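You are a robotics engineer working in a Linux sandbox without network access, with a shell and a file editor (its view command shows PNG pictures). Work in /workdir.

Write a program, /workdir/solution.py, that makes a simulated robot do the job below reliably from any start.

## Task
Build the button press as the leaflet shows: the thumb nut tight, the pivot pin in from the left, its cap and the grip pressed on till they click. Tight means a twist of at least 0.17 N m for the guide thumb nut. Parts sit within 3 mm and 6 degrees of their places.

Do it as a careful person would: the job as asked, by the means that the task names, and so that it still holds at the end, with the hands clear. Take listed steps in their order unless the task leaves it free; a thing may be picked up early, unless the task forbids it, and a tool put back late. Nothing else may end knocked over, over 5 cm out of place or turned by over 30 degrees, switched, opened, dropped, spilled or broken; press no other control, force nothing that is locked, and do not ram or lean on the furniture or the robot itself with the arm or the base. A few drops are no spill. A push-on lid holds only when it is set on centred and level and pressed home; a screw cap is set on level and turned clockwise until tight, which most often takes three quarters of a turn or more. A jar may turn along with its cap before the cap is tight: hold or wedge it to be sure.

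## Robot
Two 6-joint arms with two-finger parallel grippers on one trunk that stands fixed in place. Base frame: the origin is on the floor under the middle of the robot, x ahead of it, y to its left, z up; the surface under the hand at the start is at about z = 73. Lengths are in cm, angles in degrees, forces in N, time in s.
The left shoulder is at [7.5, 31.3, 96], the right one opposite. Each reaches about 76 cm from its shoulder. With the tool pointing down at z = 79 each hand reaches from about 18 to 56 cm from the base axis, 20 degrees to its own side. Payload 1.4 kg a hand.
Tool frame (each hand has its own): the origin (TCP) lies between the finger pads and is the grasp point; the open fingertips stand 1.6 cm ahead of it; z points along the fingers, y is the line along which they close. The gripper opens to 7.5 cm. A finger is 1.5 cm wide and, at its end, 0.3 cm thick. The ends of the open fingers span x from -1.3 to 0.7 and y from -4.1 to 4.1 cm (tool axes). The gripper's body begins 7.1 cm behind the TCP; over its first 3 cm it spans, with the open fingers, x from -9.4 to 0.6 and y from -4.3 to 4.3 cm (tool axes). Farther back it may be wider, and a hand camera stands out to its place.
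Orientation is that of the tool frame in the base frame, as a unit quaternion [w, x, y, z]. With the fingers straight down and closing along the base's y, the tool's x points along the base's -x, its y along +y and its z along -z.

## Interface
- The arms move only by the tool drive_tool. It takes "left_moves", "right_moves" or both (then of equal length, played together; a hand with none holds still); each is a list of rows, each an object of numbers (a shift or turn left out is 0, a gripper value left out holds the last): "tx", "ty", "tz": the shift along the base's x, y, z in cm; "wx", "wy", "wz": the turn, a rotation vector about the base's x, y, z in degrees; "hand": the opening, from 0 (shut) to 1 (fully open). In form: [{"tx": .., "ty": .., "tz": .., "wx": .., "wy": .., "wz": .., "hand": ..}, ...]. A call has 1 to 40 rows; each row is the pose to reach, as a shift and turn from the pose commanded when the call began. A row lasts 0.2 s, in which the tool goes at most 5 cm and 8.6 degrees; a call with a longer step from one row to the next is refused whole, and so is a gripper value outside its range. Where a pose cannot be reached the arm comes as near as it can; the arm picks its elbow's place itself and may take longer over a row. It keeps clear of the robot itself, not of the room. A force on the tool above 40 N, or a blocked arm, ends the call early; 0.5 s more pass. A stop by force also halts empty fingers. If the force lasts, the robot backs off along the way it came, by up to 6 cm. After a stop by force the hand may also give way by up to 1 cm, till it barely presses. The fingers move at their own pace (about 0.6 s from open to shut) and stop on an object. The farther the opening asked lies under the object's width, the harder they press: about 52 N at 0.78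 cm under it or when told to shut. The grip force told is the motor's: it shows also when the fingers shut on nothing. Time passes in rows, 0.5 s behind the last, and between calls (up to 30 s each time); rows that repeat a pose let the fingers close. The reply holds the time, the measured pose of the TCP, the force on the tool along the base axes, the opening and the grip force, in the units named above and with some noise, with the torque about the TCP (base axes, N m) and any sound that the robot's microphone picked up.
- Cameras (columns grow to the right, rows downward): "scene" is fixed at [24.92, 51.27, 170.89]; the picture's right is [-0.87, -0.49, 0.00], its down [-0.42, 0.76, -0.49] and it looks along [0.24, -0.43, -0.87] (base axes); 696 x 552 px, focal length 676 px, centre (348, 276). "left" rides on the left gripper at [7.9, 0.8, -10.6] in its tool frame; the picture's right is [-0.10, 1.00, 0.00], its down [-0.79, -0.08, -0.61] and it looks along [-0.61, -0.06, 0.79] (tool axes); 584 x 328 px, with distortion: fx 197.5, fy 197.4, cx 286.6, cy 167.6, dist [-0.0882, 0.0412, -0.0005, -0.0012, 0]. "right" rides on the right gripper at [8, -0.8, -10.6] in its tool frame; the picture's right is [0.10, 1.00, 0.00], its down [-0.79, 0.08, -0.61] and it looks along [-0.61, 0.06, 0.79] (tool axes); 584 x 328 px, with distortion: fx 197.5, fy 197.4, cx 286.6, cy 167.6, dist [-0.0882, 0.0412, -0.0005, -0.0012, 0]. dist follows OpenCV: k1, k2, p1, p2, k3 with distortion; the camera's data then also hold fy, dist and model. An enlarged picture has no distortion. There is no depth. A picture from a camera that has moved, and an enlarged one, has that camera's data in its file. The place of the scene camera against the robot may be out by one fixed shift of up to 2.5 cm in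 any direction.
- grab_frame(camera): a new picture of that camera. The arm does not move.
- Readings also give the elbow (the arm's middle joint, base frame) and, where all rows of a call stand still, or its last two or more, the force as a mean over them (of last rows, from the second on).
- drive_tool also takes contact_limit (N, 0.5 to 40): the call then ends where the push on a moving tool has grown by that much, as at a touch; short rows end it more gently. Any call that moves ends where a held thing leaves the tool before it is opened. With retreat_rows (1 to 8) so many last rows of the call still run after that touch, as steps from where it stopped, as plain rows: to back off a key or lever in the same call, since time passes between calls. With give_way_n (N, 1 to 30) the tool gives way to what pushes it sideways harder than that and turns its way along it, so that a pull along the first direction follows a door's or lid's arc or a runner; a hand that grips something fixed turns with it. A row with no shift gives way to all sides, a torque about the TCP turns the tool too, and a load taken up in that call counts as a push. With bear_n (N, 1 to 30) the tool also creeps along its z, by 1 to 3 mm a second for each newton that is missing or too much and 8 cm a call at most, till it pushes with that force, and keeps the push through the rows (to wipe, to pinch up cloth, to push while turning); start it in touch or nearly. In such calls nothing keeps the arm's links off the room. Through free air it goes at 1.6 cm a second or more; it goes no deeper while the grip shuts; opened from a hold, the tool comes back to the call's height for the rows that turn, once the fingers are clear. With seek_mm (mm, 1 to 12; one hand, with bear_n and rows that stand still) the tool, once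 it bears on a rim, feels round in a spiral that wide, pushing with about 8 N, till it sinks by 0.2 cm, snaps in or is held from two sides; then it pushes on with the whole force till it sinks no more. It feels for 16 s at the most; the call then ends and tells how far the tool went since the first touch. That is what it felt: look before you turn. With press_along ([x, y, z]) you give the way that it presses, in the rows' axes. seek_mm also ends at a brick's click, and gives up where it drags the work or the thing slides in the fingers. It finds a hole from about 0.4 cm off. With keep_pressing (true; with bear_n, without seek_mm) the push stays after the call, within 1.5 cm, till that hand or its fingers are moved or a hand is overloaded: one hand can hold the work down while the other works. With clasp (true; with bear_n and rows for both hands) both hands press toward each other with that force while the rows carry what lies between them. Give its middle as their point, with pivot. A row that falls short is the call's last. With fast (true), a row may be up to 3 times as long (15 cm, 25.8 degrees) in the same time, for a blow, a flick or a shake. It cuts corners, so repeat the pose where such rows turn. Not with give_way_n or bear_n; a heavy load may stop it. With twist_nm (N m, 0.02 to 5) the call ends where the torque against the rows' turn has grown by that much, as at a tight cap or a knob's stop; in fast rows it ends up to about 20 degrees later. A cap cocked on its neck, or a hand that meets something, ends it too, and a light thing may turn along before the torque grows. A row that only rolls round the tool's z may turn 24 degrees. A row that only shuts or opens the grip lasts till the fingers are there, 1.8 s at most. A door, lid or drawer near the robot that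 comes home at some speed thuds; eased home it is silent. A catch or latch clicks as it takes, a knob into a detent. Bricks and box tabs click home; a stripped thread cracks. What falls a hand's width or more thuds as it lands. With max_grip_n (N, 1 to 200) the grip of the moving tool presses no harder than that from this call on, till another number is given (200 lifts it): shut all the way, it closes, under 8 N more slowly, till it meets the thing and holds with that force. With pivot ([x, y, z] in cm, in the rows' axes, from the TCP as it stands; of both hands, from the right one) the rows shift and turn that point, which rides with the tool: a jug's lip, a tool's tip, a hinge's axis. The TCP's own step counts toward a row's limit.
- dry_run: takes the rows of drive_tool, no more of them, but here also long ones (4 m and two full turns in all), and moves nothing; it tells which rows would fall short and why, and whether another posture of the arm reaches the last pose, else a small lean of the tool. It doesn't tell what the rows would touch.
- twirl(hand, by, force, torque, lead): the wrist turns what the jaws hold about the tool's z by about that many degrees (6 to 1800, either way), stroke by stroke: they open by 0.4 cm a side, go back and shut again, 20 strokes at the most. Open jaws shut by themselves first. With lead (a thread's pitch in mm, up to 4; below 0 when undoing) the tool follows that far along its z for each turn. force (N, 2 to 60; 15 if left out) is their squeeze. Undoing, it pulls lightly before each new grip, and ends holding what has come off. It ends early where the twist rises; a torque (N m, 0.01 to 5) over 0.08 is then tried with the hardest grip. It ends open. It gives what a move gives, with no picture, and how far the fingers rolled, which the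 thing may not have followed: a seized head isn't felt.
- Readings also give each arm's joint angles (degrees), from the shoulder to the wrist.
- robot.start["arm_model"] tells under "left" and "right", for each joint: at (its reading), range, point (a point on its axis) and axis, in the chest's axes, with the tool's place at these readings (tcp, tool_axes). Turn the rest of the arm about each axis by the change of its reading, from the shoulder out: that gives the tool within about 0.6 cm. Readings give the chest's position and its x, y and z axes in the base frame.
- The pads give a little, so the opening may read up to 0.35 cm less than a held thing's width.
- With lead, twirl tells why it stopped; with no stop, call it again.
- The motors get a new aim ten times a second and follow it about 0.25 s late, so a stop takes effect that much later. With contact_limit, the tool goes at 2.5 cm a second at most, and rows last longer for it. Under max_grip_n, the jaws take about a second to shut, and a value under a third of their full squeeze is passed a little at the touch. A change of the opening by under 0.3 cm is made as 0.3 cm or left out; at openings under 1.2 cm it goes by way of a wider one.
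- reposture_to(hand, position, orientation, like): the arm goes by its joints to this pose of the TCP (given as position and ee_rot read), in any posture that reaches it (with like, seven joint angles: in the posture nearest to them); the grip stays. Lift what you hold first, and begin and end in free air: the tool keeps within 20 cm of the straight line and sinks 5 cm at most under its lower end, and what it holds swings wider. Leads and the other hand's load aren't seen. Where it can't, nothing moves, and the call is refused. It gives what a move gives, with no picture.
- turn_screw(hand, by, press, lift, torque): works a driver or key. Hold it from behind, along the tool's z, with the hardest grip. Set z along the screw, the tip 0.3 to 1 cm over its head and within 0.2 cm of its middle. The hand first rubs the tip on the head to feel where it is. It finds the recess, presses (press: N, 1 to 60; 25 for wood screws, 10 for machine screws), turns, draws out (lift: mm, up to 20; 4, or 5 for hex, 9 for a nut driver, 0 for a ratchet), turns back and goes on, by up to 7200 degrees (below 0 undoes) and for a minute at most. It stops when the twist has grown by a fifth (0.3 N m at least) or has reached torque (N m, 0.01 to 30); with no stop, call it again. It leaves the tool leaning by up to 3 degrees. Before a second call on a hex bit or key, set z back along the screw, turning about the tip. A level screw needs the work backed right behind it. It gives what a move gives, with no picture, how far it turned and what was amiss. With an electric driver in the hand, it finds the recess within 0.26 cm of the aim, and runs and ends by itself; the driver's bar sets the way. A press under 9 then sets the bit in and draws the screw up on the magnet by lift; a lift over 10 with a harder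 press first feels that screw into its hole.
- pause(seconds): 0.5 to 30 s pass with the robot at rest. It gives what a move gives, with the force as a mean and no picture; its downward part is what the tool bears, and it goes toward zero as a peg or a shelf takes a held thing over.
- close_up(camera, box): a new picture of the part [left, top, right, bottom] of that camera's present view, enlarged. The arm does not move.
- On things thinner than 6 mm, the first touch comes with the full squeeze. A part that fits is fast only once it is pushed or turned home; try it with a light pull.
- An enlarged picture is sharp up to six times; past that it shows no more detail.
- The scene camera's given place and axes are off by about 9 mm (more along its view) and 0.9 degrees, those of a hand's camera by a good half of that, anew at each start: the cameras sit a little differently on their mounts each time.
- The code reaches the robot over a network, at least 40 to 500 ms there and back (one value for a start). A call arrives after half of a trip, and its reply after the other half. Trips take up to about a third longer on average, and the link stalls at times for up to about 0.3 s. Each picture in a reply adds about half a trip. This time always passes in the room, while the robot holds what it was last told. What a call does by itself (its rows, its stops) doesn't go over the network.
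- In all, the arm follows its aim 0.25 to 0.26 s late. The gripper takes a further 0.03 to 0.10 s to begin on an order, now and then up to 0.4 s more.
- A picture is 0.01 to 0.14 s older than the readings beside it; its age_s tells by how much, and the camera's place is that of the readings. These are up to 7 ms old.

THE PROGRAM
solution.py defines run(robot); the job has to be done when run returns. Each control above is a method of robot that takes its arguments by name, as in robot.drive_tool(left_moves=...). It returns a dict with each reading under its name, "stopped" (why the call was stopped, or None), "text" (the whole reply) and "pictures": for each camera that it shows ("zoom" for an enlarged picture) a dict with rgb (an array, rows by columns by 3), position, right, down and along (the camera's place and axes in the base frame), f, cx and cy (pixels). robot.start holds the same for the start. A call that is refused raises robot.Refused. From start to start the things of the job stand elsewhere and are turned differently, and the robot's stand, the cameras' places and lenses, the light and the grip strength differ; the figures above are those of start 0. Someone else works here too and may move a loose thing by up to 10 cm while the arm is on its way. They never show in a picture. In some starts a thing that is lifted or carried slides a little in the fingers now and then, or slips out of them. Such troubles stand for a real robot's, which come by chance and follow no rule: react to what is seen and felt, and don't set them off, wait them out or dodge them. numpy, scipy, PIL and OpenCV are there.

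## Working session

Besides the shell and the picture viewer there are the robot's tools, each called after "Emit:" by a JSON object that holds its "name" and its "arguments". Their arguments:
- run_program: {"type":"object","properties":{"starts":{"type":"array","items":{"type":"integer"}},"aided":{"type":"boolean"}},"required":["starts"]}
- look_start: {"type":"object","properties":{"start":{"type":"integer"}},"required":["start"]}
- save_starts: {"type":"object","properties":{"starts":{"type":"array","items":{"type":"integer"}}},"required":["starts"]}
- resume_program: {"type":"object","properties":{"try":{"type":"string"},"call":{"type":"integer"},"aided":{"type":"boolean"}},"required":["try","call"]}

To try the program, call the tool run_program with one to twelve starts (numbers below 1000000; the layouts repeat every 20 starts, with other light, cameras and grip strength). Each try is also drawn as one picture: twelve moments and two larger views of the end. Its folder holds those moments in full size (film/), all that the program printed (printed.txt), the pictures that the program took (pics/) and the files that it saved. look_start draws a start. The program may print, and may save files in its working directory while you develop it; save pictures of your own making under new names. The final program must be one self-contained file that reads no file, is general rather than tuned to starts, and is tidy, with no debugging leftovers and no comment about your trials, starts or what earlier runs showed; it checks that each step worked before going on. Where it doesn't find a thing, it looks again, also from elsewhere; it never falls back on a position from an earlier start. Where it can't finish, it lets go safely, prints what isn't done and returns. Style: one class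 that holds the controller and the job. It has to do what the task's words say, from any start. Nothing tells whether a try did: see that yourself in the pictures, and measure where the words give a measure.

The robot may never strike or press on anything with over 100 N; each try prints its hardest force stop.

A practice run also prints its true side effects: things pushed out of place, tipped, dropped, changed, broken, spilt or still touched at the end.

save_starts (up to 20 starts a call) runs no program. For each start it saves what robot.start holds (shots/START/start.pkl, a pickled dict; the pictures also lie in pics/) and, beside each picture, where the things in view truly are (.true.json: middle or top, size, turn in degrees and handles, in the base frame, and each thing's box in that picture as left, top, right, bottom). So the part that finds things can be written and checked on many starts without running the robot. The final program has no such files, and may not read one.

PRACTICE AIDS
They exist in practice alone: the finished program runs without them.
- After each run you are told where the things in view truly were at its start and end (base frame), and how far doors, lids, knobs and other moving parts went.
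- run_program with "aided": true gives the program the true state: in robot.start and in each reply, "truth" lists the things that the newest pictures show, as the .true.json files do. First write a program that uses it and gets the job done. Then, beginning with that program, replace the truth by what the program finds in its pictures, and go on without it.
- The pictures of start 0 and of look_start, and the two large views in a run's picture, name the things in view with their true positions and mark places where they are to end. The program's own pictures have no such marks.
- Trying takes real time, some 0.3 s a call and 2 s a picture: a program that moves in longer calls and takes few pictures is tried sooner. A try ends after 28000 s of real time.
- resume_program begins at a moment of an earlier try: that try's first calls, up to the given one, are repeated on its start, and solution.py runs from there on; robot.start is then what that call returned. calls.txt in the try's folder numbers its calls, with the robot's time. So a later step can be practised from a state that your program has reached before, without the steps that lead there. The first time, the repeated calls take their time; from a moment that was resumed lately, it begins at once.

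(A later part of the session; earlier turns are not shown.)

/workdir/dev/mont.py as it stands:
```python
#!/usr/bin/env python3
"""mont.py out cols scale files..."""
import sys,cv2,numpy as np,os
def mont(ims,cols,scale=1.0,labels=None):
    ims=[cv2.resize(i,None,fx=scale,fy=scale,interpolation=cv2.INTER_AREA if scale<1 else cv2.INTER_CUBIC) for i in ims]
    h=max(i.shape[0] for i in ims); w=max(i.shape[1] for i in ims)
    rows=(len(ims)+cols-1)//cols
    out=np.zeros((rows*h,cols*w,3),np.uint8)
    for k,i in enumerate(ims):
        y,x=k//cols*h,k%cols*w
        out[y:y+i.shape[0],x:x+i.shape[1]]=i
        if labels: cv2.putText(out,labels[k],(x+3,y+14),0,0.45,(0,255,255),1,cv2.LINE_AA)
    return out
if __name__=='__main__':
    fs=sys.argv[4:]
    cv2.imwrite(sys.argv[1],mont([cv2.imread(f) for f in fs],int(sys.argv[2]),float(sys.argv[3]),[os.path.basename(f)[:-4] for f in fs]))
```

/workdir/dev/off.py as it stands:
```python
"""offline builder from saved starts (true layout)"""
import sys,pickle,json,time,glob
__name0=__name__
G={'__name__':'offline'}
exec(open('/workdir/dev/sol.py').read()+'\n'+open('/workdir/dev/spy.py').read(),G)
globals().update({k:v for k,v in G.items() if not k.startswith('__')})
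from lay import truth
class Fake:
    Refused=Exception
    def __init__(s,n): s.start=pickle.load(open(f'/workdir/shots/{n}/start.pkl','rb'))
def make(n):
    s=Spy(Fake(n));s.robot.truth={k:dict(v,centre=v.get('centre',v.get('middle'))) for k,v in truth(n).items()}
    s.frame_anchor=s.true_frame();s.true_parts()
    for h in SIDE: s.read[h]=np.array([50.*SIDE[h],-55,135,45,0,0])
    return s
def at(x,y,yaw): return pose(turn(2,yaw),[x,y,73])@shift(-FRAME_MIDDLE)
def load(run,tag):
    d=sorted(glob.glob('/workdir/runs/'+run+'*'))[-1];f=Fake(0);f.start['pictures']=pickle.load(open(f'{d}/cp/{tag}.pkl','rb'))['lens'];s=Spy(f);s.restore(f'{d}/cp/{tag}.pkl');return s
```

```bash
cd /workdir; cat src/d_core.py
```

```text
# ---------------------------------------------------------------- the controller and the job

# What the pictures teach, in blocks of six numbers: each arm's joint offsets, backlash, passing play,
# camera mount and the place of its load, then the scene camera's place and the frame's place.
BLOCKS = {name: slice(6 * i, 6 * i + 6) for i, name in enumerate(
    [f'{hand} {kind}' for hand in SIDE for kind in ('joints', 'backlash', 'play', 'mount', 'load')] + ['scene', 'frame'])}
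PLAY = .13
LOOSE = trust_of(1.5, 1.5, 1.5, 4, 4, 4)


class PressBuilder:
    def __init__(self, robot):
        self.robot = robot
        self.state = np.zeros(6 * len(BLOCKS))
        arm = [1, 1, 1, 2.5, 2.5, 3] + [.1] * 6 + [PLAY] * 6 + [.4, .4, .4, .5, .5, .5] + [0] * 6
        self.spread = np.diag(np.array(arm * 2 + [1.5, 1.5, 2, 1, 1, 1] + [5, 5, .2, .1, .1, 10]) ** 2)
        self.read, self.gap, self.reply, self.heard = {}, {}, None, ''
        self.flank = {hand: np.zeros(6) for hand in SIDE}
        self.note(robot.start)
        self.aim = {hand: forward(hand, q) for hand, q in self.read.items()}
        self.lag = {hand: np.array([[-.45, -.9, -.6, -.5, -.55, -.3], [.45, .7, .5, .6, .55, .3]]) for hand in SIDE}
        self.lens = robot.start['pictures']
        self.mounts = {hand: inverse(self.aim[hand]) @ self.told_camera(self.lens[hand]) for hand in SIDE}
        self.white = {name: np.median(lens['rgb'], (0, 1)) for name, lens in self.lens.items()}
        self.frame_anchor = None
        self.loose = {}
        self.seated = {}
        self.held = {}
        self.fixtures = []
        self.random = np.random.default_rng(0)

    # ------------------------------------------------------------ readings and estimates

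    def note(self, reply):
        """Takes in the readings of a reply."""
        self.reply = reply
        self.heard += ''.join(line for line in reply.get('text', '').splitlines() if line.startswith('heard'))
        for hand in SIDE:
            if hand + '_position' in reply:
                R = Rotation.from_quat(np.roll(reply[hand + '_ee_rot'], -1)).as_matrix()
                self.note_pose(hand, pose(R, reply[hand + '_position']))
                self.gap[hand] = reply[hand + '_finger_gap']
        return reply

    def note_pose(self, hand, T):
        q = joints_for(hand, T)[0]
        kept = np.exp(-np.maximum(np.abs(q - self.read.get(hand, q)) - .08, 0) / 3)
        play = BLOCKS[hand + ' play']
        self.state[play] *= kept
        self.spread[play] *= kept[:, None]
        self.spread[:, play] *= kept
        self.spread[play, play] += np.diag(PLAY ** 2 * (1 - kept ** 2))
        self.read[hand] = q

    @staticmethod
    def told_camera(picture):
        axes = np.array([picture['right'], picture['down'], picture['along']]).T
        return pose(Rotation.from_matrix(axes).as_matrix(), picture['position'])

    def note_flanks(self, hand):
        """Works out on which side of its backlash each joint's torque holds it."""
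        q = self.read[hand]
        lead = joints_for(hand, self.aim[hand])[0] - q - self.lag[hand].mean(0)
        torque = STIFFNESS * np.radians(lead + give(hand, q, (-3.8, 0, -10), 7.5 * Z)) + [0, 5, 4, 0, 0, 0]
        self.flank[hand] = np.tanh(torque / .25)

    def offsets(self, hand):
        return self.state[BLOCKS[hand + ' joints']]

    def joints(self, hand, state=None):
        """The true joint angles."""
        state = self.state if state is None else state
        offsets, backlash, play = (state[..., BLOCKS[f'{hand} {kind}']] for kind in ('joints', 'backlash', 'play'))
        return self.read[hand] + offsets + play - (.2 + backlash) * self.flank[hand]

    def lead(self, hand):
        """By how much each joint's aim leads it."""
        return joints_for(hand, self.aim[hand])[0] + self.offsets(hand) - self.joints(hand)

    def tool(self, hand):
        return forward(hand, self.joints(hand))

    def mount(self, hand, state=None):
        return nudge(self.mounts[hand], (self.state if state is None else state)[..., BLOCKS[hand + ' mount']])

    def camera(self, name, state=None):
        state = self.state if state is None else state
        if name == 'scene':
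            return nudge(self.told_camera(self.lens[name]), state[..., BLOCKS[name]])
        return forward(name, self.joints(name, state)) @ self.mount(name, state)

    def frame(self, state=None):
        return nudge(self.frame_anchor, (self.state if state is None else state)[..., BLOCKS['frame']])

    def level(self):
        """The table's height."""
        return TABLE if self.frame_anchor is None else self.frame()[2, 3]

    def unsettle_frame(self, cm, degrees, guess=None):
        """Allows for the frame having slid or turned on the table."""
        block = BLOCKS['frame']
        if guess is not None:
            slid = between(self.frame(), guess)
            self.frame_anchor = self.frame() @ pose(turn(2, slid[5]), [slid[0], slid[1], 0])
            self.state[block] = 0
        self.spread[block, block] += np.diag([cm, cm, 0, 0, 0, degrees]) ** 2

    def learn(self, predict, seen, information, floor):
        """Kalman update from a pose seen by a camera; a pose that is too surprising is refused."""
        noise = np.linalg.inv(information + .01 * LOOSE) + floor
        state, steps = self.state.copy(), .01 * np.r_[np.zeros((1, len(self.state))), np.eye(len(self.state))]
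        for _ in range(3):
            errors = between(seen, predict(state + steps))
            J = (errors[1:] - errors[0]).T / .01
            surprise = J @ (state - self.state) - errors[0]
            weight = np.linalg.inv(J @ self.spread @ J.T + noise)
            gain = self.spread @ J.T @ weight
            state = self.state + gain @ surprise
        if surprise @ weight @ surprise > 45:
            return False
        rest = np.eye(len(state)) - gain @ J
        self.state, self.spread = state, rest @ self.spread @ rest.T + gain @ noise @ gain.T
        return True

    def load(self, hand, state=None):
        """The pose of the part in a hand."""
        state = self.state if state is None else state
        return nudge(self.camera(hand, state) @ self.held[hand][1], state[..., BLOCKS[hand + ' load']])

    def in_hand(self, hand):
        """The held part's pose in tool axes."""
        return inverse(self.tool(hand)) @ self.load(hand)

    def slip(self, hand, cm, degrees):
        """Covariance of a slip of the held part between the fingers."""
        pinch, lever = np.array(PARTS[self.held[hand][0]].hold) + .7 * Z, np.eye(6)
        lever[:3, 3:] = np.radians(np.cross(pinch, np.eye(3))).T
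        J = lever @ np.kron(np.eye(2), self.in_hand(hand)[:3, :3].T) * [cm, .25 * cm, cm, .35 * degrees, degrees, .35 * degrees]
        return J @ J.T

    def unsettle_load(self, hand, cm, degrees):
        block = BLOCKS[hand + ' load']
        self.spread[block, block] += self.slip(hand, cm, degrees)

    def note_load(self, hand, name, T):
        """Starts the estimate of a part that the fingers have closed on at T."""
        block, P = BLOCKS[hand + ' load'], inverse(self.tool(hand)) @ T
        self.held[hand] = name, inverse(self.mount(hand)) @ shift(-apply(P, PARTS[name].hold) * Y) @ P
        self.state[block] = self.spread[block] = self.spread[:, block] = 0
        self.unsettle_load(hand, .2, 1.5)

    def place_of(self, name):
        """Where a part is now."""
        for hand, (held, _) in self.held.items():
            if held == name:
                return self.load(hand)
        return self.frame() @ self.seated[name] if name in self.seated else self.loose[name]

    # ------------------------------------------------------------ pictures

    def look(self, name, point=None, radius=0.):
        """A view of that camera, enlarged so that it shows about radius cm around the point."""
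        lens = self.lens[name]
        size = np.array(lens['rgb'].shape[1::-1])
        middle = half = size / 2
        if point is not None:
            seen = apply(inverse(self.camera(name)), point)
            seen[2] = max(seen[2], 3.)
            ray = seen[:2] / seen[2]
            k1, k2 = lens.get('dist', (0, 0))[:2]
            squared = min(ray @ ray, 2.)
            half = size / 2 * np.clip(2 * lens['f'] * radius / seen[2] / size[1], 1 / 6, 1)
            middle = [lens['cx'], lens['cy']] + lens['f'] * ray * (1 + k1 * squared + k2 * squared ** 2)
            middle = np.clip(middle, half, size - half)
        box = [int(round(edge)) for edge in np.r_[middle - half, middle + half]]
        picture = self.note(self.robot.close_up(camera=name, box=box))['pictures']['zoom']
        if name in SIDE:
            self.note_pose(name, self.told_camera(picture) @ inverse(self.mounts[name]))
        view = dict(make_view(picture, self.camera(name)), name=name)
        if point is None:
            table = WORK_AREA[in_view(view, WORK_AREA)]
            if len(table) > 100:
                self.white[name] = np.median(view['rgb'][tuple(project(view, table).astype(int).T[::-1])], 0)
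        return dict(view, white=self.white[name])

    def cover(self, camera, without=()):
        """What may hide things from a camera."""
        shapes = [moved(self.tool(hand), finger_shape(self.gap[hand])) for hand in SIDE]
        shapes += [shadow_of(self.arm_boxes(hand)[1:]) for hand in SIDE if hand != camera]
        known = [*self.seated, *self.loose, *(name for name, _ in self.held.values())]
        shapes += [moved(self.place_of(name), PARTS[name].shape) for name in known if name not in without]
        if 'frame' not in without and self.frame_anchor is not None:
            shapes.append(moved(self.frame(), FRAME_SHAPE))
        return join(*shapes)

    def covered(self, view, *without):
        return dict(view, camera=self.camera(view['name']), cover=self.cover(view['name'], without))

    def see_frame(self, view, reach=0.):
        """Corrects the estimates from the frame's edges in a view; reach is how far off they may be."""
        name, T, view = view['name'], self.frame(), self.covered(view, 'frame')
        match = fit(FRAME_SHAPE, T, view, LOOSE, (7, 4, 2, 1))
        if reach or match.score < .4:
            eye = view['camera']
            rolled = [eye @ pose(turn(2, a)) @ inverse(eye) @ T for a in (0, -2.5, 2.5, -5, 5)]
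            found = search(FRAME_SHAPE, rolled, view, max(reach, 1.2), LOOSE, (0, 3, 14), cell=3, tries=5)
            match = max(match, found, key=lambda m: m.score)
        if match.score < .36 or match.count < 60:
            return False
        measured = inverse(view['camera']) @ match.pose
        for _ in range(2):
            if self.learn(lambda state: inverse(self.camera(name, state)) @ self.frame(state), measured,
                          match.information, np.diag([.01, .01, .01, .03, .03, .03]) ** 2):
                return True
            if match.score < .45:
                break
            self.unsettle_frame(.7, 3)
        return False

    def see_fingers(self, hand):
        """Corrects the hand camera's mount from a view of the fingers."""
        view = self.look(hand, apply(self.tool(hand), (0, 0, -.5)), 3.6)
        guesses = [shift(view['camera'][:3, 2] * depth) @ self.tool(hand) for depth in (0, -.6, .6)]
        match = search(finger_edges(self.gap[hand]), guesses, view, 1.2, trust_of(.5, .5, .5, .6, .6, .6), (0, 0, 0), cell=4)
        return match.score > .6 and self.learn(lambda state: inverse(self.mount(hand, state)), inverse(view['camera']) @ match.pose,
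                                                match.information, np.diag([.03, .02, .03, .15, .15, .15]) ** 2)

    # ------------------------------------------------------------ free room

    def arm_boxes(self, hand):
        T, shoulder, elbow, cuff, wrist = chain(hand, self.joints(hand))
        side, wide = SIDE[hand], self.gap[hand] / 2
        boxes = [box_of((-2.5, .7), (-wide - .8, wide + .8), (-1.4, 1.6)), box_of((-6, .7), (-wide - 2, wide + 2), (-4, -1.4)),
                 box_of((-9.4, .7), (-max(4.3, wide + 3.3), max(4.3, wide + 3.3)), (-10.1, -4)), post(3.4, (-21, -10), -4.4),
                 box_of((7.3, 10.1), (.8 * side - 1.4, .8 * side + 1.4), (-13.1, -10.3)), box_of((-1, 8), (-1, 1), (-13, -11.8))]
        motor = arm_balls(hand, self.joints(hand))[-1]
        return boxes_at(T, boxes) + [bar(shoulder, elbow, 4.3), bar(elbow, cuff, 4.3), bar(cuff, wrist, 3.6), bar(wrist, motor, 3.3)]

    def obstacles(self, hand, without=()):
        """Boxes around all that this hand must not touch."""
        boxes = [box_of((0, 120), (-120, 120), (50, self.level())), *TRUNK, *self.fixtures]
        if 'frame' not in without and self.frame_anchor is not None:
            boxes += boxes_at(self.frame(), FRAME_BOXES)
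        if 'arm' not in without:
            boxes += self.arm_boxes(OTHER[hand])
        for name in [*self.seated, *self.loose]:
            if name not in without:
                boxes += boxes_at(self.place_of(name), PARTS[name].boxes)
        return boxes

    def load_balls(self, hand):
        """Balls along the part that a hand holds."""
        if hand not in self.held:
            return np.zeros((0, 5))
        rows = []
        for box in boxes_at(self.in_hand(hand), PARTS[self.held[hand][0]].boxes):
            radius = box.half.min()
            spans = [np.linspace(radius - half, half - radius, 1 + int(2 * half / max(radius, 1)) * (half > radius)) for half in box.half]
            rows += [(*p, radius, .3) for p in apply(box.pose, np.stack(np.meshgrid(*spans), -1).reshape(-1, 3))]
        return np.array(rows)

    def room(self, hand, q, gap, boxes, loaded=False):
        """Spare room at joint angles: as a share of what is ample for close work, and in cm."""
        balls = hand_balls(hand, gap)
        if loaded:
            balls = np.r_[balls, self.load_balls(hand)]
        links = arm_balls(hand, q)
        points = apply(forward(hand, q), balls[:, :3])
        spare = distance(np.concatenate([points, links], -2), boxes) - np.r_[balls[:, 3], [LINK_RADIUS] * links.shape[-2]]
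        share = (spare / np.r_[balls[:, 4], [1.5] * links.shape[-2]]).min(-1)
        camera = points[..., len(hand_balls(hand, gap)) - 1, None, :]
        own = np.linalg.norm(links[..., :6, :] - camera, axis=-1).min(-1) - 6
        return np.minimum(share, own), np.minimum(spare.min(-1), 3 * own)

    def spare_angle(self, hand, q):
        q = q - self.offsets(hand)
        return np.minimum(np.minimum(q - LOWEST, HIGHEST - q).min(-1), (q[..., 2] - ELBOW_BEND - 18) / 2)

    def reach(self, hand, T):
        """Joint angles for true tool poses, and the degrees that are spare."""
        q, spare = joints_for(hand, T)
        return q, np.where(spare < -10, spare, self.spare_angle(hand, q))

    def way_out(self, hand, q, gap, boxes):
        """A short straight way from close work to free air."""
        T = forward(hand, q)
        share, cm = self.room(hand, q, gap, boxes, True)
        if cm > 2:
            return q[None]
        back = -T[:3, 2]
        flat = unit(back * [1, 1, 0])
        ways = unit([back, Z, back + Z, flat + .3 * Z, flat, back + .6 * T[:3, 0], back - .6 * T[:3, 0], -X + .3 * Z, -X + Z])
        qs, spare = self.reach(hand, shift(ways[:, None] * np.arange(15)[:, None]) @ T)
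        shares, cms = self.room(hand, qs, gap, boxes, True)
        good = np.minimum.accumulate(np.minimum(spare - min(1, spare[0, 0]), shares - min(.1, share - .2)), 1) >= 0
        worth = np.where(good, np.minimum(cms, 2.2) + np.minimum.accumulate(np.minimum(shares, 1), 1) - .03 * np.arange(15), -99)
        way, steps = np.unravel_index(worth.argmax(), worth.shape)
        return qs[way, :steps + 1]

    def route(self, hand, start, goal, gap, boxes):
        """Corners of a way through free air between two postures."""
        ends = self.room(hand, np.array([start, goal]), gap, boxes, True)[1]

        def free(a, b):
            qs = np.linspace(a, b, 3 + int(np.abs((b - a) * [1, 1, 1, .6, .5, .3]).sum() / 3.5))
            apart = [np.abs(qs - end).max(1) for end in (start, goal)]
            need = np.minimum(3., np.minimum(ends[0] - .25 + .08 * apart[0], ends[1] - .25 + .08 * apart[1]))
            return all((self.room(hand, qs[k::3], gap, boxes, True)[1] > need[k::3]).all() for k in range(3))

        if free(start, goal):
            return [start, goal]
        trees = [[[start]], [[goal]]]
        for width in (8, 15, 22, 30, 40, 50):
            vias = start + self.random.random((70, 1)) * (goal - start) + self.random.normal(size=(70, 6)) * width * [.6, .8, 1, 1, 1, 1]
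            vias[:, 1] -= .6 * width
            vias = vias[(self.spare_angle(hand, vias) > 3) & (np.abs(vias[:, 0]) < 100)]
            vias = vias[self.room(hand, vias, gap, boxes, True)[1] > 3.5]
            for via in sorted(vias, key=lambda v: np.linalg.norm(v - start) + np.linalg.norm(v - goal))[:20]:
                ways = []
                for tree in trees:
                    near = sorted(tree[1:], key=lambda way: np.linalg.norm(way[-1] - via))[:2]
                    way = next((way + [via] for way in tree[:1] + near if free(way[-1], via)), None)
                    if way:
                        tree.append(way)
                        ways.append(way)
                if len(ways) == 2:
                    return ways[0] + ways[1][-2::-1]
        raise Trouble(f'no free way for the {hand} hand')

    # ------------------------------------------------------------ motion

    def drive(self, aims, gaps=None, **options):
        """Plays aims (for each hand, poses as the motors read them) and gaps as rows; tells whether all were played."""
        count = len(next(iter(aims.values())))
        paths, sources = {hand: [] for hand in aims}, []
        for i in range(count):
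            steps = {hand: (paths[hand][-1] if i else self.aim[hand], aims[hand][i]) for hand in aims}
            sizes = np.array([np.linalg.norm(between(*step).reshape(2, 3), axis=1) for step in steps.values()])
            sources += [i] * (1 + int((sizes / [4.8, 8.3]).max()))
            for hand, step in steps.items():
                paths[hand] += list(blend(*step, sources.count(i)))
        for first in range(0, len(sources), 40):
            moves, chunk = {}, slice(first, first + 40)
            for hand, path in paths.items():
                rows, origin = np.array(path[chunk]), self.aim[hand]
                values = np.c_[rows[:, :3, 3] - origin[:3, 3], rotvec(rows[:, :3, :3] @ origin[:3, :3].T)]
                if gaps and hand in gaps:
                    values = np.c_[values, np.clip(np.broadcast_to(gaps[hand], count)[sources[chunk]] / FULL_GAP, 0, 1)]
                moves[hand + '_moves'] = [dict(zip(('tx', 'ty', 'tz', 'wx', 'wy', 'wz', 'hand'), row)) for row in values.tolist()]
            reply = self.note(self.robot.drive_tool(**moves, **options))
            for hand, path in paths.items():
                self.aim[hand] = forward(hand, self.read[hand]) if reply['stopped'] else path[chunk][-1]
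                self.note_flanks(hand)
            if reply['stopped']:
                return False
        return True

    def aims_for(self, hand, qs):
        """Joint aims that lead the joints through qs by as much as their friction holds them back."""
        at = self.joints(hand) - self.offsets(hand)
        aim = at + self.lag[hand].mean(0)
        aims, ways = [], np.zeros(6)
        for q in qs - self.offsets(hand):
            going = np.abs(q - at) > .06
            ways = np.where(going, np.sign(q - at), ways)
            at = np.where(going, q, at)
            aim = np.where(going, at + np.where(ways > 0, self.lag[hand][1], self.lag[hand][0]), aim)
            aims.append(np.clip(aim, LOWEST - 1, HIGHEST + 1))
        return np.array(aims), ways

    def follow(self, hand, qs, gap=None, free=True, **options):
        """Goes through joint angles, a row each; in free air it learns how far the joints lag."""
        before = self.joints(hand)
        aims, ways = self.aims_for(hand, qs)
        done = self.drive({hand: forward(hand, aims)}, None if gap is None else {hand: gap}, **options)
        if done and free:
            lag, lead = self.lag[hand], self.lead(hand)
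            for j in np.flatnonzero(ways):
                edge = int(ways[j] > 0)
                stuck = abs(self.joints(hand)[j] - before[j]) < .12 and len(qs) < 3
                change = np.clip(lead[j] - lag[edge, j], -.6, .6)
                lag[:, j] += change * np.where(np.arange(2) == edge, .5, 0 if stuck else .2)
                lag[1 - edge, j] = lag[edge, j] - ways[j] * np.clip(lag[1, j] - lag[0, j], .3, 3)
            np.clip(lag, -2.5, 2.5, lag)
        return done

    @staticmethod
    def paced(hand, corners, speed=1.):
        """Rows along a way through joint angles, starting and ending gently."""
        dense = np.vstack([np.linspace(a, b, 30) for a, b in zip(corners, corners[1:])])
        T = forward(hand, dense)
        steps = between(T[:-1], T[1:]).reshape(-1, 2, 3)
        length = np.r_[0, np.cumsum((np.linalg.norm(steps, axis=2) / [4.4, 7.6]).max(1) + 1e-9)] / speed
        count = int(np.ceil(length[-1] + 1.2))
        pace = np.minimum(np.minimum(np.arange(count) + 1, count - np.arange(count)) * .4, 1)
        marks = np.cumsum(pace) / pace.sum() * length[-1]
        return np.array([np.interp(marks, length, column) for column in dense.T]).T

    def travel(self, hand, goal, gap=None, without=()):
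        """Goes to a posture around all obstacles, and sets the fingers' gap on the way."""
        boxes = self.obstacles(hand, without)
        for _ in range(3):
            out = self.way_out(hand, self.joints(hand), self.gap[hand], boxes)
            into = self.way_out(hand, goal, self.gap[hand] if gap is None else gap, boxes)[::-1]
            corners = self.route(hand, out[-1], into[0], max(self.gap[hand], gap or 0), boxes)
            first = self.paced(hand, out, .4) if len(out) > 1 else out[:0]
            rest = np.vstack([self.paced(hand, corners)] + ([self.paced(hand, into, .3)] if len(into) > 1 else []))
            if gap is None or not len(first):
                done = self.follow(hand, np.r_[first, rest], gap)
            else:
                done = self.follow(hand, first) and self.follow(hand, rest, gap)
            if done:
                return
            self.check_load(hand)
        raise Trouble(f'the {hand} hand was stopped on its way')

    def check_load(self, hand):
        if hand in self.held and self.gap[hand] < PARTS[self.held[hand][0]].width - .7:
            raise Trouble(f'the {self.held.pop(hand)[0]} slipped out of the {hand} hand')

    def slide(self, hand, T, step=.8, gap=None, free=True, **options):
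        """Moves the tool straight to a pose."""
        here = self.tool(hand)
        size = np.linalg.norm(between(here, T).reshape(2, 3), axis=1) / [step, 4 * step]
        return self.follow(hand, joints_for(hand, blend(here, T, 1 + int(size.max())))[0], gap, free, **options)

    def correct(self, hand, T, point, axis=None, within=.06, force=None):
        """One small step that takes a point of the tool to where the pose T has it; False if it is there already.

        Joints stick below a fifth of a degree, so only those with more to do are moved."""
        weight = np.diag([1 / within] * 3 + [1 / .9] * 3)
        if axis is not None:
            weight[:3, :3] -= .6 * np.outer(axis, axis) / within
        q, here = self.joints(hand), self.tool(hand)
        error = weight @ np.r_[apply(T, point) - apply(here, point), rotvec(T[:3, :3] @ here[:3, :3].T)]
        J, choices = weight @ jacobian(hand, q, point), []
        for pattern in range(1, 64):
            used = (pattern >> np.arange(6)) & 1 > 0
            step = np.zeros(6)
            step[used] = np.linalg.lstsq(J[:, used], error, rcond=1e-3)[0]
            if np.abs(step[used]).min() > .17:
                choices.append((np.sum((error - J @ step) ** 2) + .13 ** 2 * np.sum(J[:, used] ** 2), step))
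        if not choices or np.linalg.norm(error.reshape(2, 3), axis=1).max() < 1:
            return False
        q = q + min(choices, key=lambda choice: choice[0])[1]
        if force is None:
            self.follow(hand, q[None])
        else:
            self.push(hand, forward(hand, q), point, [force])
        return True

    def settle(self, hand, T, point=(0, 0, 0), axis=None, within=.06, tries=4):
        """Corrects the tool till a point of it is where the pose T has it; along axis it may be further off."""
        for _ in range(tries):
            if not self.correct(hand, T, point, axis, within):
                break

    def push(self, hand, T, point, forces, torque=(0, 0, 0), **options):
        """Aims at the tool poses T while a point of the tool pushes with the forces, a row each."""
        return self.drive({hand: self.pushing(hand, T, point, forces, torque)}, **options)

    def pushing(self, hand, T, point, forces, torque=(0, 0, 0)):
        qs = np.broadcast_to(joints_for(hand, T)[0], (len(forces), 6))
        leads = [give(hand, q, point, force, torque) for q, force in zip(qs, forces)]
        return forward(hand, np.clip(self.aims_for(hand, qs)[0] + leads, LOWEST - 1, HIGHEST + 1))

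    def force(self, hand, point=(0, 0, 0)):
        """The force with which a point of the tool pushes, as the joints' lag tells it."""
        q, lag, (low, high) = self.read[hand], self.lead(hand), self.lag[hand]
        per_newton = np.array([give(hand, q, point, axis) for axis in np.eye(3)]).T / (high - low)[:, None]
        return np.linalg.lstsq(per_newton, (lag - (low + high) / 2) / (high - low), rcond=None)[0]

    def wrench(self, hand, point=(0, 0, 0)):
        """The force and the torque (N m) about a point of the tool that the joints' lag tells of."""
        J = jacobian(hand, self.read[hand], point)
        J[:3] = np.degrees(J[:3]) / 100
        low, high = self.lag[hand]
        lag = np.radians(self.lead(hand) - (low + high) / 2)
        scale = np.array([5, 5, 5, .6, .6, .6])
        A = (J * scale[:, None]).T / STIFFNESS[:, None] / np.radians(.5)
        return scale * np.linalg.solve(A.T @ A + np.eye(6), A.T @ lag / np.radians(.5))

    def set_gap(self, hand, gap, **options):
        self.drive({hand: self.aim[hand][None]}, {hand: gap}, **options)

    def park(self, hand):
        """Folds an arm away to its side."""
        self.travel(hand, np.array([50. * SIDE[hand], -55, 135, 45, 0, 0]))

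    # ------------------------------------------------------------ viewpoints

    def viewpoints(self, hand, point, distances, count=400, without=()):
        """Postures in free air from which the hand's camera looks at a point."""
        draw = self.random.uniform
        R = tool_axes(heading(point - arm_base(hand)) + draw(-70, 70, count), draw(-5, 75, count), draw(-90, 90, count))
        eye = (pose(R) @ self.mount(hand))[:, :3]
        sight = unit(eye[..., 2] - .25 * eye[..., 1])
        q, spare = self.reach(hand, pose(R, point - sight * draw(*distances, (count, 1)) - eye[..., 3]))
        q = q[spare > 5]
        return q[self.room(hand, q, self.gap[hand], self.obstacles(hand, without), True)[1] > 3]

    def calibrate(self, hand, count=5):
        """Learns an arm's errors from views of its fingers and of the frame."""
        centre = apply(self.frame(), (0, 4, 13))
        choices = self.viewpoints(hand, centre, (23, 32), 900)
        choices = choices[forward(hand, choices)[:, 2, 3] > TABLE + 19]
        taken, good, mounted = [], 0, False
        while good < count:
            if len(taken) > 2 * count or not len(choices):
                raise Trouble(f'the {hand} camera does not see the frame')
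            near = np.abs(choices - self.joints(hand)).max(1)
            novel = np.min([np.linalg.norm((choices - q) * [2, 1, 1, 1, 1.3, .8], axis=1) for q in taken], 0) if taken else 0
            taken.append(choices[np.argmax(novel - .5 * near)])
            self.travel(hand, taken[-1], 5.)
            mounted = mounted or self.see_fingers(hand)
            good += self.see_frame(self.look(hand, centre, 13), 4. if good < 2 else 0.)

    def watch(self, hand, point, marks):
        """Puts the free hand where its camera sees a point and some marks near it across this hand's line of sight."""
        helper = OTHER[hand]
        solids, line = self.cover(helper, [name for name, _ in self.held.values()])['solids'], point - self.camera(hand)[:3, 3]

        def worth(q):
            eye = (forward(helper, q) @ self.mount(helper))[:3, 3]
            seen = 1 - hidden(marks, eye, solids).mean()
            return 3 * seen + np.sin(np.radians(angle(point - eye, line))) - np.linalg.norm(point - eye) / 30

        here = apply(inverse(self.camera(helper)), point)
        if np.abs(here[:2] / here[2] + [0, .3]).max() < .4 and here[2] > 0 and worth(self.joints(helper)) > 2.9:
            return True
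        choices = self.viewpoints(helper, point, (16, 27), 700)
        choices = choices[self.room(helper, choices, self.gap[helper], self.arm_boxes(hand), True)[1] > 4][:60]
        for q in sorted(choices, key=lambda q: np.abs(q - self.joints(helper)).max() / 300 - worth(q))[:1]:
            self.travel(helper, q, None if helper in self.held else 6.)
        return len(choices) > 0
```

```bash
cd /workdir; cat src/e_find.py; cat dev/surv.py dev/emu.py dev/spy.py
```

```text
    # ------------------------------------------------------------ finding things

    def overviews(self):
        """Whole views of the table: the scene camera's first, then the hands' from one place after the other."""
        yield self.look('scene')
        for x, y in ((56, -36), (56, 16), (48, -12), (48, -2), (44, -48), (44, 28), (66, -18), (66, 4)):
            hand, point = 'left' if y > -5 else 'right', np.array([x, y, TABLE], float)
            choices = self.viewpoints(hand, point, (40, 50), 1200, ['arm'])
            tools = forward(hand, choices)
            cost = (tools @ self.mount(hand))[:, 2, 2] + np.abs(choices[:, 5]) / 500 + 9 * (tools[:, 2, 3] < TABLE + 24)
            if len(cost) and cost.min() < 1:
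                self.clear_of(hand, choices[cost.argmin()])
                self.travel(hand, choices[cost.argmin()], None if hand in self.held else FULL_GAP)
                yield self.look(hand)

    def patches(self, view, tint, height):
        """The middles of the largest patches of a tint that a view shows, taken to be that high over the table."""
        mask = cv2.morphologyEx(np.uint8(tints(view['rgb'], view['white'])[tint]), cv2.MORPH_OPEN, np.ones((5, 5)))
        _, _, stats, middles = cv2.connectedComponentsWithStats(mask)
        points = on_level(view, middles[1 + np.argsort(-stats[1:, 4])], self.level() + height)
        return points[on_table(points)]

    def spot_frame(self, view):
        """The frame's pose as a view shows it and a closer view of it, or None."""
        view = self.covered(view, 'frame', *self.seated)
        for centre in self.patches(view, 'green', 9)[:2]:
            poses = pose(turn(2, np.arange(0, 360, 8)), centre - 9 * Z) @ shift(-1.5, -5.5, 0)
            match = search(FRAME_SHAPE, poses, view, 5, trust_of(1, 1, .1, .5, .5, 6), (0, 4, 8), True, tries=8)
            near = self.covered(self.look(view['name'], apply(match.pose, (1, 4, 10)), 18), 'frame', *self.seated)
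            match = search(FRAME_SHAPE, [match.pose], near, 1, trust_of(1, 1, .3, 1, 1, 4), (0, 4, 8), True, 3)
            if match.score > LIKELY and match.count > 200:
                return match.pose, near

    def find_frame(self):
        for view in self.overviews():
            T, near = self.spot_frame(view) or (None, None)
            if T is None:
                continue
            if self.frame_anchor is None:
                self.frame_anchor = pose(turn(2, heading(T[:3, 0])), [*T[:2, 3], TABLE])
            else:
                self.unsettle_frame(2, 5, T)
            if self.see_frame(near, 2.):
                return
        raise Trouble('the frame is nowhere to be seen')

    def fixtures_in(self, view):
        """The large things beyond the work that a view shows, such as the leaflet's stand, as tall boxes."""
        xs, ys = np.arange(58., 96), np.arange(-84., 84)
        grid = np.stack([*np.meshgrid(xs, ys), np.full((len(ys), len(xs)), self.level())], -1)
        busy = cv2.remap(clutter(view, .5 * scale_of(view)), np.float32(project(view, grid)), None, cv2.INTER_LINEAR) > BUSY
        busy &= ~hidden(grid.reshape(-1, 3), view['camera'][:3, 3], self.cover(view['name'])['solids'], 2.).reshape(busy.shape)
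        busy = cv2.morphologyEx(np.uint8(busy), cv2.MORPH_CLOSE, np.ones((3, 3)))
        _, labels, stats, _ = cv2.connectedComponentsWithStats(cv2.morphologyEx(busy, cv2.MORPH_OPEN, np.ones((4, 4))))
        strips = ((stats[:, 4] > 70)[labels] & (labels > 0)).reshape(-1, 6, len(xs)).any(1)
        fronts = grey_opening(np.where(strips.any(1), xs[strips.argmax(1)], 120), 3)
        return [box_of((x - 1, 130), (y - 1.5, y + 6.5), (TABLE, TABLE + 27)) for x, y in zip(fronts, ys[::6]) if x < 120]

    def hints(self, view, dropped):
        """Points at which a view shows something small that is not known yet, the plainest first."""
        view, scale = self.covered(view, *['frame'] * dropped), scale_of(view)
        busy = clutter(view, .7 * scale)
        peaks = np.argwhere((busy == cv2.dilate(busy, np.ones((int(2.5 * scale) | 1,) * 2))) & (busy > BUSY))
        points = on_level(view, peaks[:, ::-1], self.level() + 1)
        depth = -distance(points, self.fixtures_in(view) if dropped is False else self.fixtures)
        order = np.argsort((depth > 0) - busy[tuple(peaks.T)])
        points = points[order][(on_table(points) & (depth < 4))[order]]
        return points[~hidden(points, view['camera'][:3, 3], view['cover']['solids'], .5)]

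    def match_at(self, name, view, point, rests):
        """The worth and the pose of the best match of a part that rests in one of these ways where a view shows the point."""
        part, middle, fits = PARTS[name], middle_of(name), []
        for rest in rests:
            centre = on_level(view, project(view, point), apply(rest, middle)[2])
            yaws = [0] if is_round(name, rest) else np.arange(0, 180 if name == 'block' else 360, 12 - size_of(name) // 3)
            poses = shift(centre * [1, 1, 0]) @ pose(turn(2, yaws)) @ rest
            match = search(part.shape, poses, view, .5 * size_of(name) + 1, level_trust(rest, 1, .01 if len(yaws) == 1 else 8),
                           middle, True, 3, 3 if len(yaws) == 1 else 6)
            fits.append((self.worth(name, match, view), match.pose))
        return max(fits, key=lambda found: found[0])

    @staticmethod
    def worth(name, match, view):
        tint = tint_share(view, apply(match.pose, core_of(name)), TINT.get(name, 'grey'))
        return match.score * min(1, tint / .6, match.count / 50)

    def identify(self, camera, points, rests):
        """Looks closely at points and takes note of the things there; rests tells how each that is sought may rest."""
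        eye, found = self.camera(camera)[:3, 3], []
        for point in points:
            sure = {name: T for worth, name, T in found if worth > SURE}
            if len(sure) == len(rests):
                break
            if any(hidden(point[None], eye, moved(T, PARTS[name].shape)['solids'], .6)[0] for name, T in sure.items()):
                continue
            near = self.covered(self.look(camera, point, 11))
            column, row = project(near, point).astype(int)
            reach = int(3.5 * near['f'] / np.linalg.norm(point - eye))
            shown = tints(near['rgb'][max(row - reach, 0):row + reach, max(column - reach, 0):column + reach], near['white'])
            for name in rests:
                if shown[TINT.get(name, 'grey')].sum() > .02 * reach ** 2:
                    worth, T = self.match_at(name, near, point, shift(0, 0, self.level()) @ rests[name])
                    found.append((worth, name, T))
        self.found = found
        for worth, name, T in sorted(found, key=lambda entry: -entry[0] * size_of(entry[1]) ** .15):
            taken = [box for other in self.loose if other != 'block' for box in boxes_at(self.loose[other], PARTS[other].boxes)]
            if worth > LIKELY and name not in self.loose and distance(apply(T, core_of(name)), taken).min() > .1:
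                self.loose[name] = T

    def missing(self):
        known = [*self.loose, *self.seated, *(name for name, _ in self.held.values())]
        return [name for name in PARTS if name not in known]

    def seek(self, view, dropped):
        """Takes note of the missing things that a view shows."""
        camera, eye = view['name'], view['camera'][:3, 3]
        if 'block' in self.missing():
            points = self.patches(view, 'yellow', 2)
            points = points[~hidden(points, eye, self.cover(camera)['solids'], .5)]
            self.identify(camera, points[:5], dict(block=RESTS['block'][:1]))
        standing = {name: [shift(0, 0, rise)] for name, rise in IN_BLOCK.items() if name in self.missing()}
        if standing and 'block' in self.loose:
            holes = apply(self.loose['block'], BLOCK_HOLES)
            self.identify(camera, holes[in_view(view, holes)], standing)
        rests = {name: RESTS[name][:None if dropped else 1] for name in self.missing()
                 if name != 'block' and (dropped or name not in IN_BLOCK)}
        if rests:
            self.identify(camera, self.hints(view, dropped)[:20 + 3 * len(rests)], rests)
import sys;sys.path.insert(0,'/workdir/dev')
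from emu import *
from mont import mont
def one(n):
    cv2.setNumThreads(1)
    s=emu(n);v=s.look('scene');T,near=s.spot_frame(v);s.frame_anchor=pose(turn(2,heading(T[:3,0])),[*T[:2,3],TABLE]);ok=s.see_frame(near,2.)
    D=s.true.frame()@inverse(s.frame());txt=''
    for k in ([int(a) for a in sys.argv[1]]):
        s.loose={};cam=s.goto(k);t0=time.process_time();v=s.look(cam);F=[];idf=s.identify;calls=[0];lk=s.look
        def ident(*a): idf(*a);F.extend(s.found)
        def look(*a): calls[0]+=1;return lk(*a)
        s.identify=ident;s.look=look;s.seek(v,False);del s.identify,s.look
        txt+=f'{n} {cam} {time.process_time()-t0:.0f}s {calls[0]}p: ';tol=3.5 if k==0 else 9
        def err(name,T): return np.linalg.norm((apply((D if k==0 else np.eye(4))@T,middle_of(name))-apply(s.true.loose[name],middle_of(name)))[:2]) if name in s.true.loose else 0
        for name in PARTS:
            good=max([w for w,m,T in F if m==name and err(name,T)<tol],default=0);bad=max([w for w,m,T in F if m==name and err(name,T)>=tol],default=0)
            txt+=f"{name} {good*100:.0f}/{bad*100:.0f}"+('?' if name not in s.loose else '!!' if err(name,s.loose[name])>tol else '')+' '
        txt+='\n'
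    v=s.covered(v);im=np.ascontiguousarray(v['rgb'][...,::-1])
    for name,T in s.loose.items():
        for u in project(v,apply(T,outline(PARTS[name].shape,T,dict(v,cover=NOTHING))[::2,:3])): cv2.circle(im,tuple(u.round().astype(int)),0,(0,255,255))
        cv2.putText(im,name,tuple(project(v,T[:3,3]).astype(int)+8),0,.5,(0,0,255),1)
    for b in s.fixtures_in(v): c=b.pose[:3,3]-b.half;cv2.line(im,*[tuple(project(v,c+d*Y).astype(int)) for d in (0,8)],(255,0,255),2)
    return txt,im
from multiprocessing import Pool
S=[int(a) for a in sys.argv[2:]] or STARTS
R=Pool(2).map(one,S,1);print(''.join(r[0] for r in R))
cv2.imwrite('/tmp/a.png',mont([r[1] for r in R],4,.7 if sys.argv[1][-1]=='0' else .83,[str(i) for i in S]))
"""offline survey emulation from runs/037*"""
from off import *
class Emu:
    Refused=Exception
    def __init__(s,n):
        s.d=pickle.load(open(f'/workdir/runs/037_start{n}/survey.pkl','rb'));s.start=dict(pickle.load(open(f'/workdir/shots/{n%20}/start.pkl','rb')),pictures=s.d['lens']);s.k=0
    def close_up(s,camera,box):
        tiles=s.d['tiles'][s.k][2];p0=tiles[0][1];H,W=p0['rgb'].shape[:2]
        if list(box)==tiles[0][0]: return dict(text='',pictures=dict(zoom=p0))
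        L=s.d['lens'][camera];z=W/(box[2]-box[0]);m=(np.array([box[0]+box[2],box[1]+box[3]])/2-[L['cx'],L['cy']])/L['f'];r=m.copy();k1,k2=L.get('dist',(0,0))[:2]
        for _ in range(9): q=r@r;r=m/(1+k1*q+k2*q*q)
        f=L['f']*z;cx,cy=W/2-f*r[0],H/2-f*r[1];u,v=np.meshgrid((np.arange(W)+.5-cx)/f,(np.arange(H)+.5-cy)/f);out=np.zeros((H,W,3),np.uint8)
        for _,p in tiles:
            x,y=np.float32(u*p['f']+p['cx']-.5),np.float32(v*p['f']+p['cy']-.5);ok=(x>-.6)&(y>-.6)&(x<W-.4)&(y<H-.4)
            if ok.any(): out[ok]=cv2.remap(p['rgb'],x,y,cv2.INTER_LINEAR,borderMode=cv2.BORDER_REPLICATE)[ok]
        return dict(text='',pictures=dict(zoom=dict(p0,rgb=out,f=f,cx=cx,cy=cy)))
STARTS=[21,22,25,26,27,28,30,33,34,36,37,39]
def emu(n):
    r=Emu(n);s=PressBuilder(r);s.mounts=s.mounts
    def goto(k):
        r.k=k;cam,read,tiles=r.d['tiles'][k];s.read=dict(read);s.gap={h:7.5 for h in SIDE}
        if cam in SIDE: s.mounts[cam]=inverse(forward(cam,read[cam]))@s.told_camera(tiles[0][1])
        return cam
    s.goto=goto;goto(0);t=make(n%20);t.robot.truth.update(r.d['truth']);t.true_parts();s.true=t;return s
import pickle,time,os,sys
np.set_printoptions(precision=2,suppress=True,linewidth=170)
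GY=180
NAMES={'die':'lower die','guide':'edge guide','nut':'guide thumb nut','bush':'guide bush','spring':'return spring','ram':'press ram','lever':'press lever','pin':'pivot pin','cap':'pivot cap','grip':'lever grip','block':'die block'}
LOG=open('log.txt','a',buffering=1) if __name__!='offline' else sys.stdout
def log(*a): print(*a,file=LOG)
class Tap:
    def __init__(s,r): s.r=r;s.start=r.start;s.Refused=r.Refused;s.n=0;s.truth={};s.t=0;s.pics=0;s.real=0;s.eat(r.start)
    def eat(s,r):
        for t in r.get('truth',[]) or []: s.truth[t['name']]=t
        s.t=r.get('t',s.t)
    def __getattr__(s,k):
        if k.startswith('__'): raise AttributeError(k)
        def f(**a):
            s.n+=1;t0=time.time();r=getattr(s.r,k)(**a);s.real+=time.time()-t0;s.eat(r);s.pics+=k in('close_up','grab_frame')
            e=[l[:260] for l in r['text'].split('\n') if l.strip() and not l.startswith(('left_','right_','chest','t:')) and 'joints allow' not in l and 'stops so far' not in l] if k not in('close_up','grab_frame') else []
            if e or r.get('stopped'): log(f'   ! #{s.n} {k}',r.get('stopped'),e)
            return r
        return f
_fit=fit;LAST={}
def fit(shape,T,v,trust,widths=(4,2,1)):
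    m=_fit(shape,T,v,trust,widths)
    if 'id' in v:
        d=v['id']['fits'];k=len(shape['edges'])
        if k not in d or m.score>d[k][0]:
            e=outline(shape,m.pose,v);d[k]=(m.score,np.float32(project(v,apply(m.pose,e[:,:3]))),inverse(v['camera'])@m.pose)
    return m
class Spy(PressBuilder):
    def __init__(s,robot):
        s.shots=[];s.t0=time.time();super().__init__(Tap(robot))
    def say(s,*a): log(f'[#{s.robot.n} t={s.robot.t:.0f} real={time.time()-s.t0:.0f} cpu={time.process_time():.0f}]',*a)
    def look(s,name,point=None,radius=0.):
        v=super().look(name,point,radius);n=len(s.shots);os.makedirs('v',exist_ok=True)
        cv2.imwrite(f'v/{n:03d}.png',v['rgb'][...,::-1])
        v['id']=dict(n=n,call=s.robot.n,name=name,f=v['f'],centre=v['centre'],camera=v['camera'],fits={},by=sys._getframe(1).f_code.co_name,gap=dict(s.gap),read=dict(s.read),mounts=s.mounts,frame=None if s.frame_anchor is None else s.frame(),truth=dict(s.robot.truth),held={h:(n,inverse(s.camera(h))@s.load(h)) for h,(n,_) in s.held.items()},seated=dict(s.seated))
        s.shots.append(v['id']);return v
    def see_frame(s,view,reach=0.):
        a=inverse(view['camera'])@s.frame();ok=super().see_frame(view,reach);d=between(a@shift(0,2,15),inverse(view['camera'])@s.frame()@shift(0,2,15))
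        log(f"   v{view['id']['n']} {view['name']} frame {'ok' if ok else 'FAILED'} {max([f[0] for f in view['id']['fits'].values()],default=0):.2f}",d);return ok
    def dump(s): pickle.dump(s.shots,open('shots.pkl','wb'))
    def checkpoint(s,tag):
        d={k:v for k,v in s.__dict__.items() if k not in('robot','shots','t0','reply')};d['_truth']=s.robot.truth;d['_n']=s.robot.n
        os.makedirs('cp',exist_ok=True);pickle.dump({k:(v if k!='fixtures' else [tuple(b) for b in v]) for k,v in d.items()},open(f'cp/{tag}.pkl','wb'));s.say('CHECKPOINT',tag,'call',s.robot.n)
    def restore(s,path):
        d=pickle.load(open(path,'rb'));s.robot.truth=d.pop('_truth');s.robot.n=d.pop('_n');s.__dict__.update(d);s.fixtures=[Box(*b) for b in s.fixtures]
    def true_frame(s):
        t=s.robot.truth['press frame'];return pose(turn(2,t['yaw']),[*t['centre'][:2],73])@shift(-FRAME_MIDDLE)
    def find_again(s,name=None,hand=None):
        s.look('scene');s.loose={};s.true_parts();D=s.frame()@inverse(s.true_frame());s.loose={k:D@T for k,T in s.loose.items()}
    def true_parts(s):
        for k,n in NAMES.items():
            t=s.robot.truth.get(n)
            if not t or k in s.seated or k in [n for n,_ in s.held.values()]: continue
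            c=np.array(t['centre']);R=turn(2,t['yaw'])
            if k=='block': s.loose[k]=pose(turn(2,t['yaw']+(90 if t['size'][0]<t['size'][1] else 0)),[c[0],c[1],73])
            elif k=='guide': s.loose[k]=pose(R,[c[0],c[1],73])@shift(.35,0,0)
            elif k=='lever': s.loose[k]=pose(turn(2,t['yaw']),[c[0],c[1],73])@shift(0,7.6,0)
            elif k=='grip': s.loose[k]=shift(c[0],c[1],73)@resting('grip',turn(2,t['yaw']+GY))
            else: s.loose[k]=shift(c-[0,0,PARTS[k].height/2])
def resumed(robot,path):
    st=robot.start;d=pickle.load(open(path,'rb'));st['pictures']=d['lens'];s=Spy(robot);s.restore(path);return s
def best(view): return max([f[0] for f in view['id']['fits'].values()],default=0)
def _wrap(name,fn):
    base=getattr(PressBuilder,name,None)
    if base: setattr(Spy,name,lambda s,*a,**k: fn(s,lambda:base(s,*a,**k),*a,**k))
def _loose(s,f,name,view,reach):
    a=s.loose[name];ok=f();log(f"   v{view['id']['n']} {name} loose {ok} {best(view):.2f}",s.loose[name][:3,3]-a[:3,3]);return ok
def _held(s,f,hand,camera=None):
    a=s.load(hand);ok=f();b=s.load(hand);v=s.shots[-1];R=s.frame()[:3,:3].T
    log(f"   v{v['n']} {v['name']} held {ok} {best(dict(id=v)):.2f}",R@(b[:3,3]-a[:3,3]),R@rotvec(b[:3,:3]@a[:3,:3].T));return ok
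def _settle(s,f,hand,T,*a,**k):
    n=s.robot.n;e=f();(s.robot.n-n>2) and log(f'   settle in {s.robot.n-n}');return e
def _stroke(s,f,hand,seat,keys):
    b=s.off_seat(hand,seat);e=f();log(f'   #{s.robot.n} {sys._getframe(2).f_code.co_name}',b[:3],'->',e,s.force(hand,s.in_hand(hand)[:3,3]).round(1));return e
def _plan(s,f,name,*a):
    h,g,p=f();s.say('plan',name,h,round(angle(g[:3,2],-Z)),None if p is None else p[:2,3]);return h,g,p
def _take(s,f,hand,name,grasp):
    ok=f();s.say('take',hand,name,ok,'gap',s.gap[hand],s.joints(hand).round());return ok
for n,fn in dict(see_loose=_loose,see_held=_held,settle=_settle,stroke=_stroke,plan=_plan,take=_take).items(): _wrap(n,fn)
def begin(s):
    s.frame_anchor=s.true_frame();s.true_parts()
    for h in SIDE: s.park(h)
    s.see_frame(s.look('scene',apply(s.frame(),(0,4,10)),17),4);s.look('scene')
    for h in SIDE: s.calibrate(h,4);s.park(h)
    s.find_again();s.checkpoint('cal')
def rel(s,name):
    t=s.robot.truth[NAMES[name]];return apply(inverse(s.true_frame()),t['centre']),t.get('tilt'),t['yaw']
_note=PressBuilder.note
def note(s,r):
    if 'click' in r.get('text','') or 'snap' in r.get('text',''): s.clicked=True
    return _note(s,r)
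Spy.note=note
_drive=PressBuilder.drive
def drive(s,aims,gaps=None,**o):
    ok=_drive(s,aims,gaps,**o)
    if sys._getframe(1).f_code.co_name=='ramp':
        R=s.frame()[:3,:3].T
        log('   ramp',*[f"{k} {(R@s.force(k,PINCH)).round(1)} at {apply(inverse(s.frame()),s.tool(k)[:3,3])} lead {np.linalg.norm(between(s.aim[k],forward(k,s.read[k]))[:3]):.1f} ft {np.linalg.norm(s.reply[k+'_ft_force']):.0f}" for k in SIDE])
        if getattr(s,'film',0): s.look('scene',apply(s.frame(),(0,-3,20)),16);log('      ',rel(s,'grip'),rel(s,'lever'),s.robot.truth['press frame']['centre'],s.robot.truth['press frame']['yaw'])
    return ok
Spy.drive=drive
```

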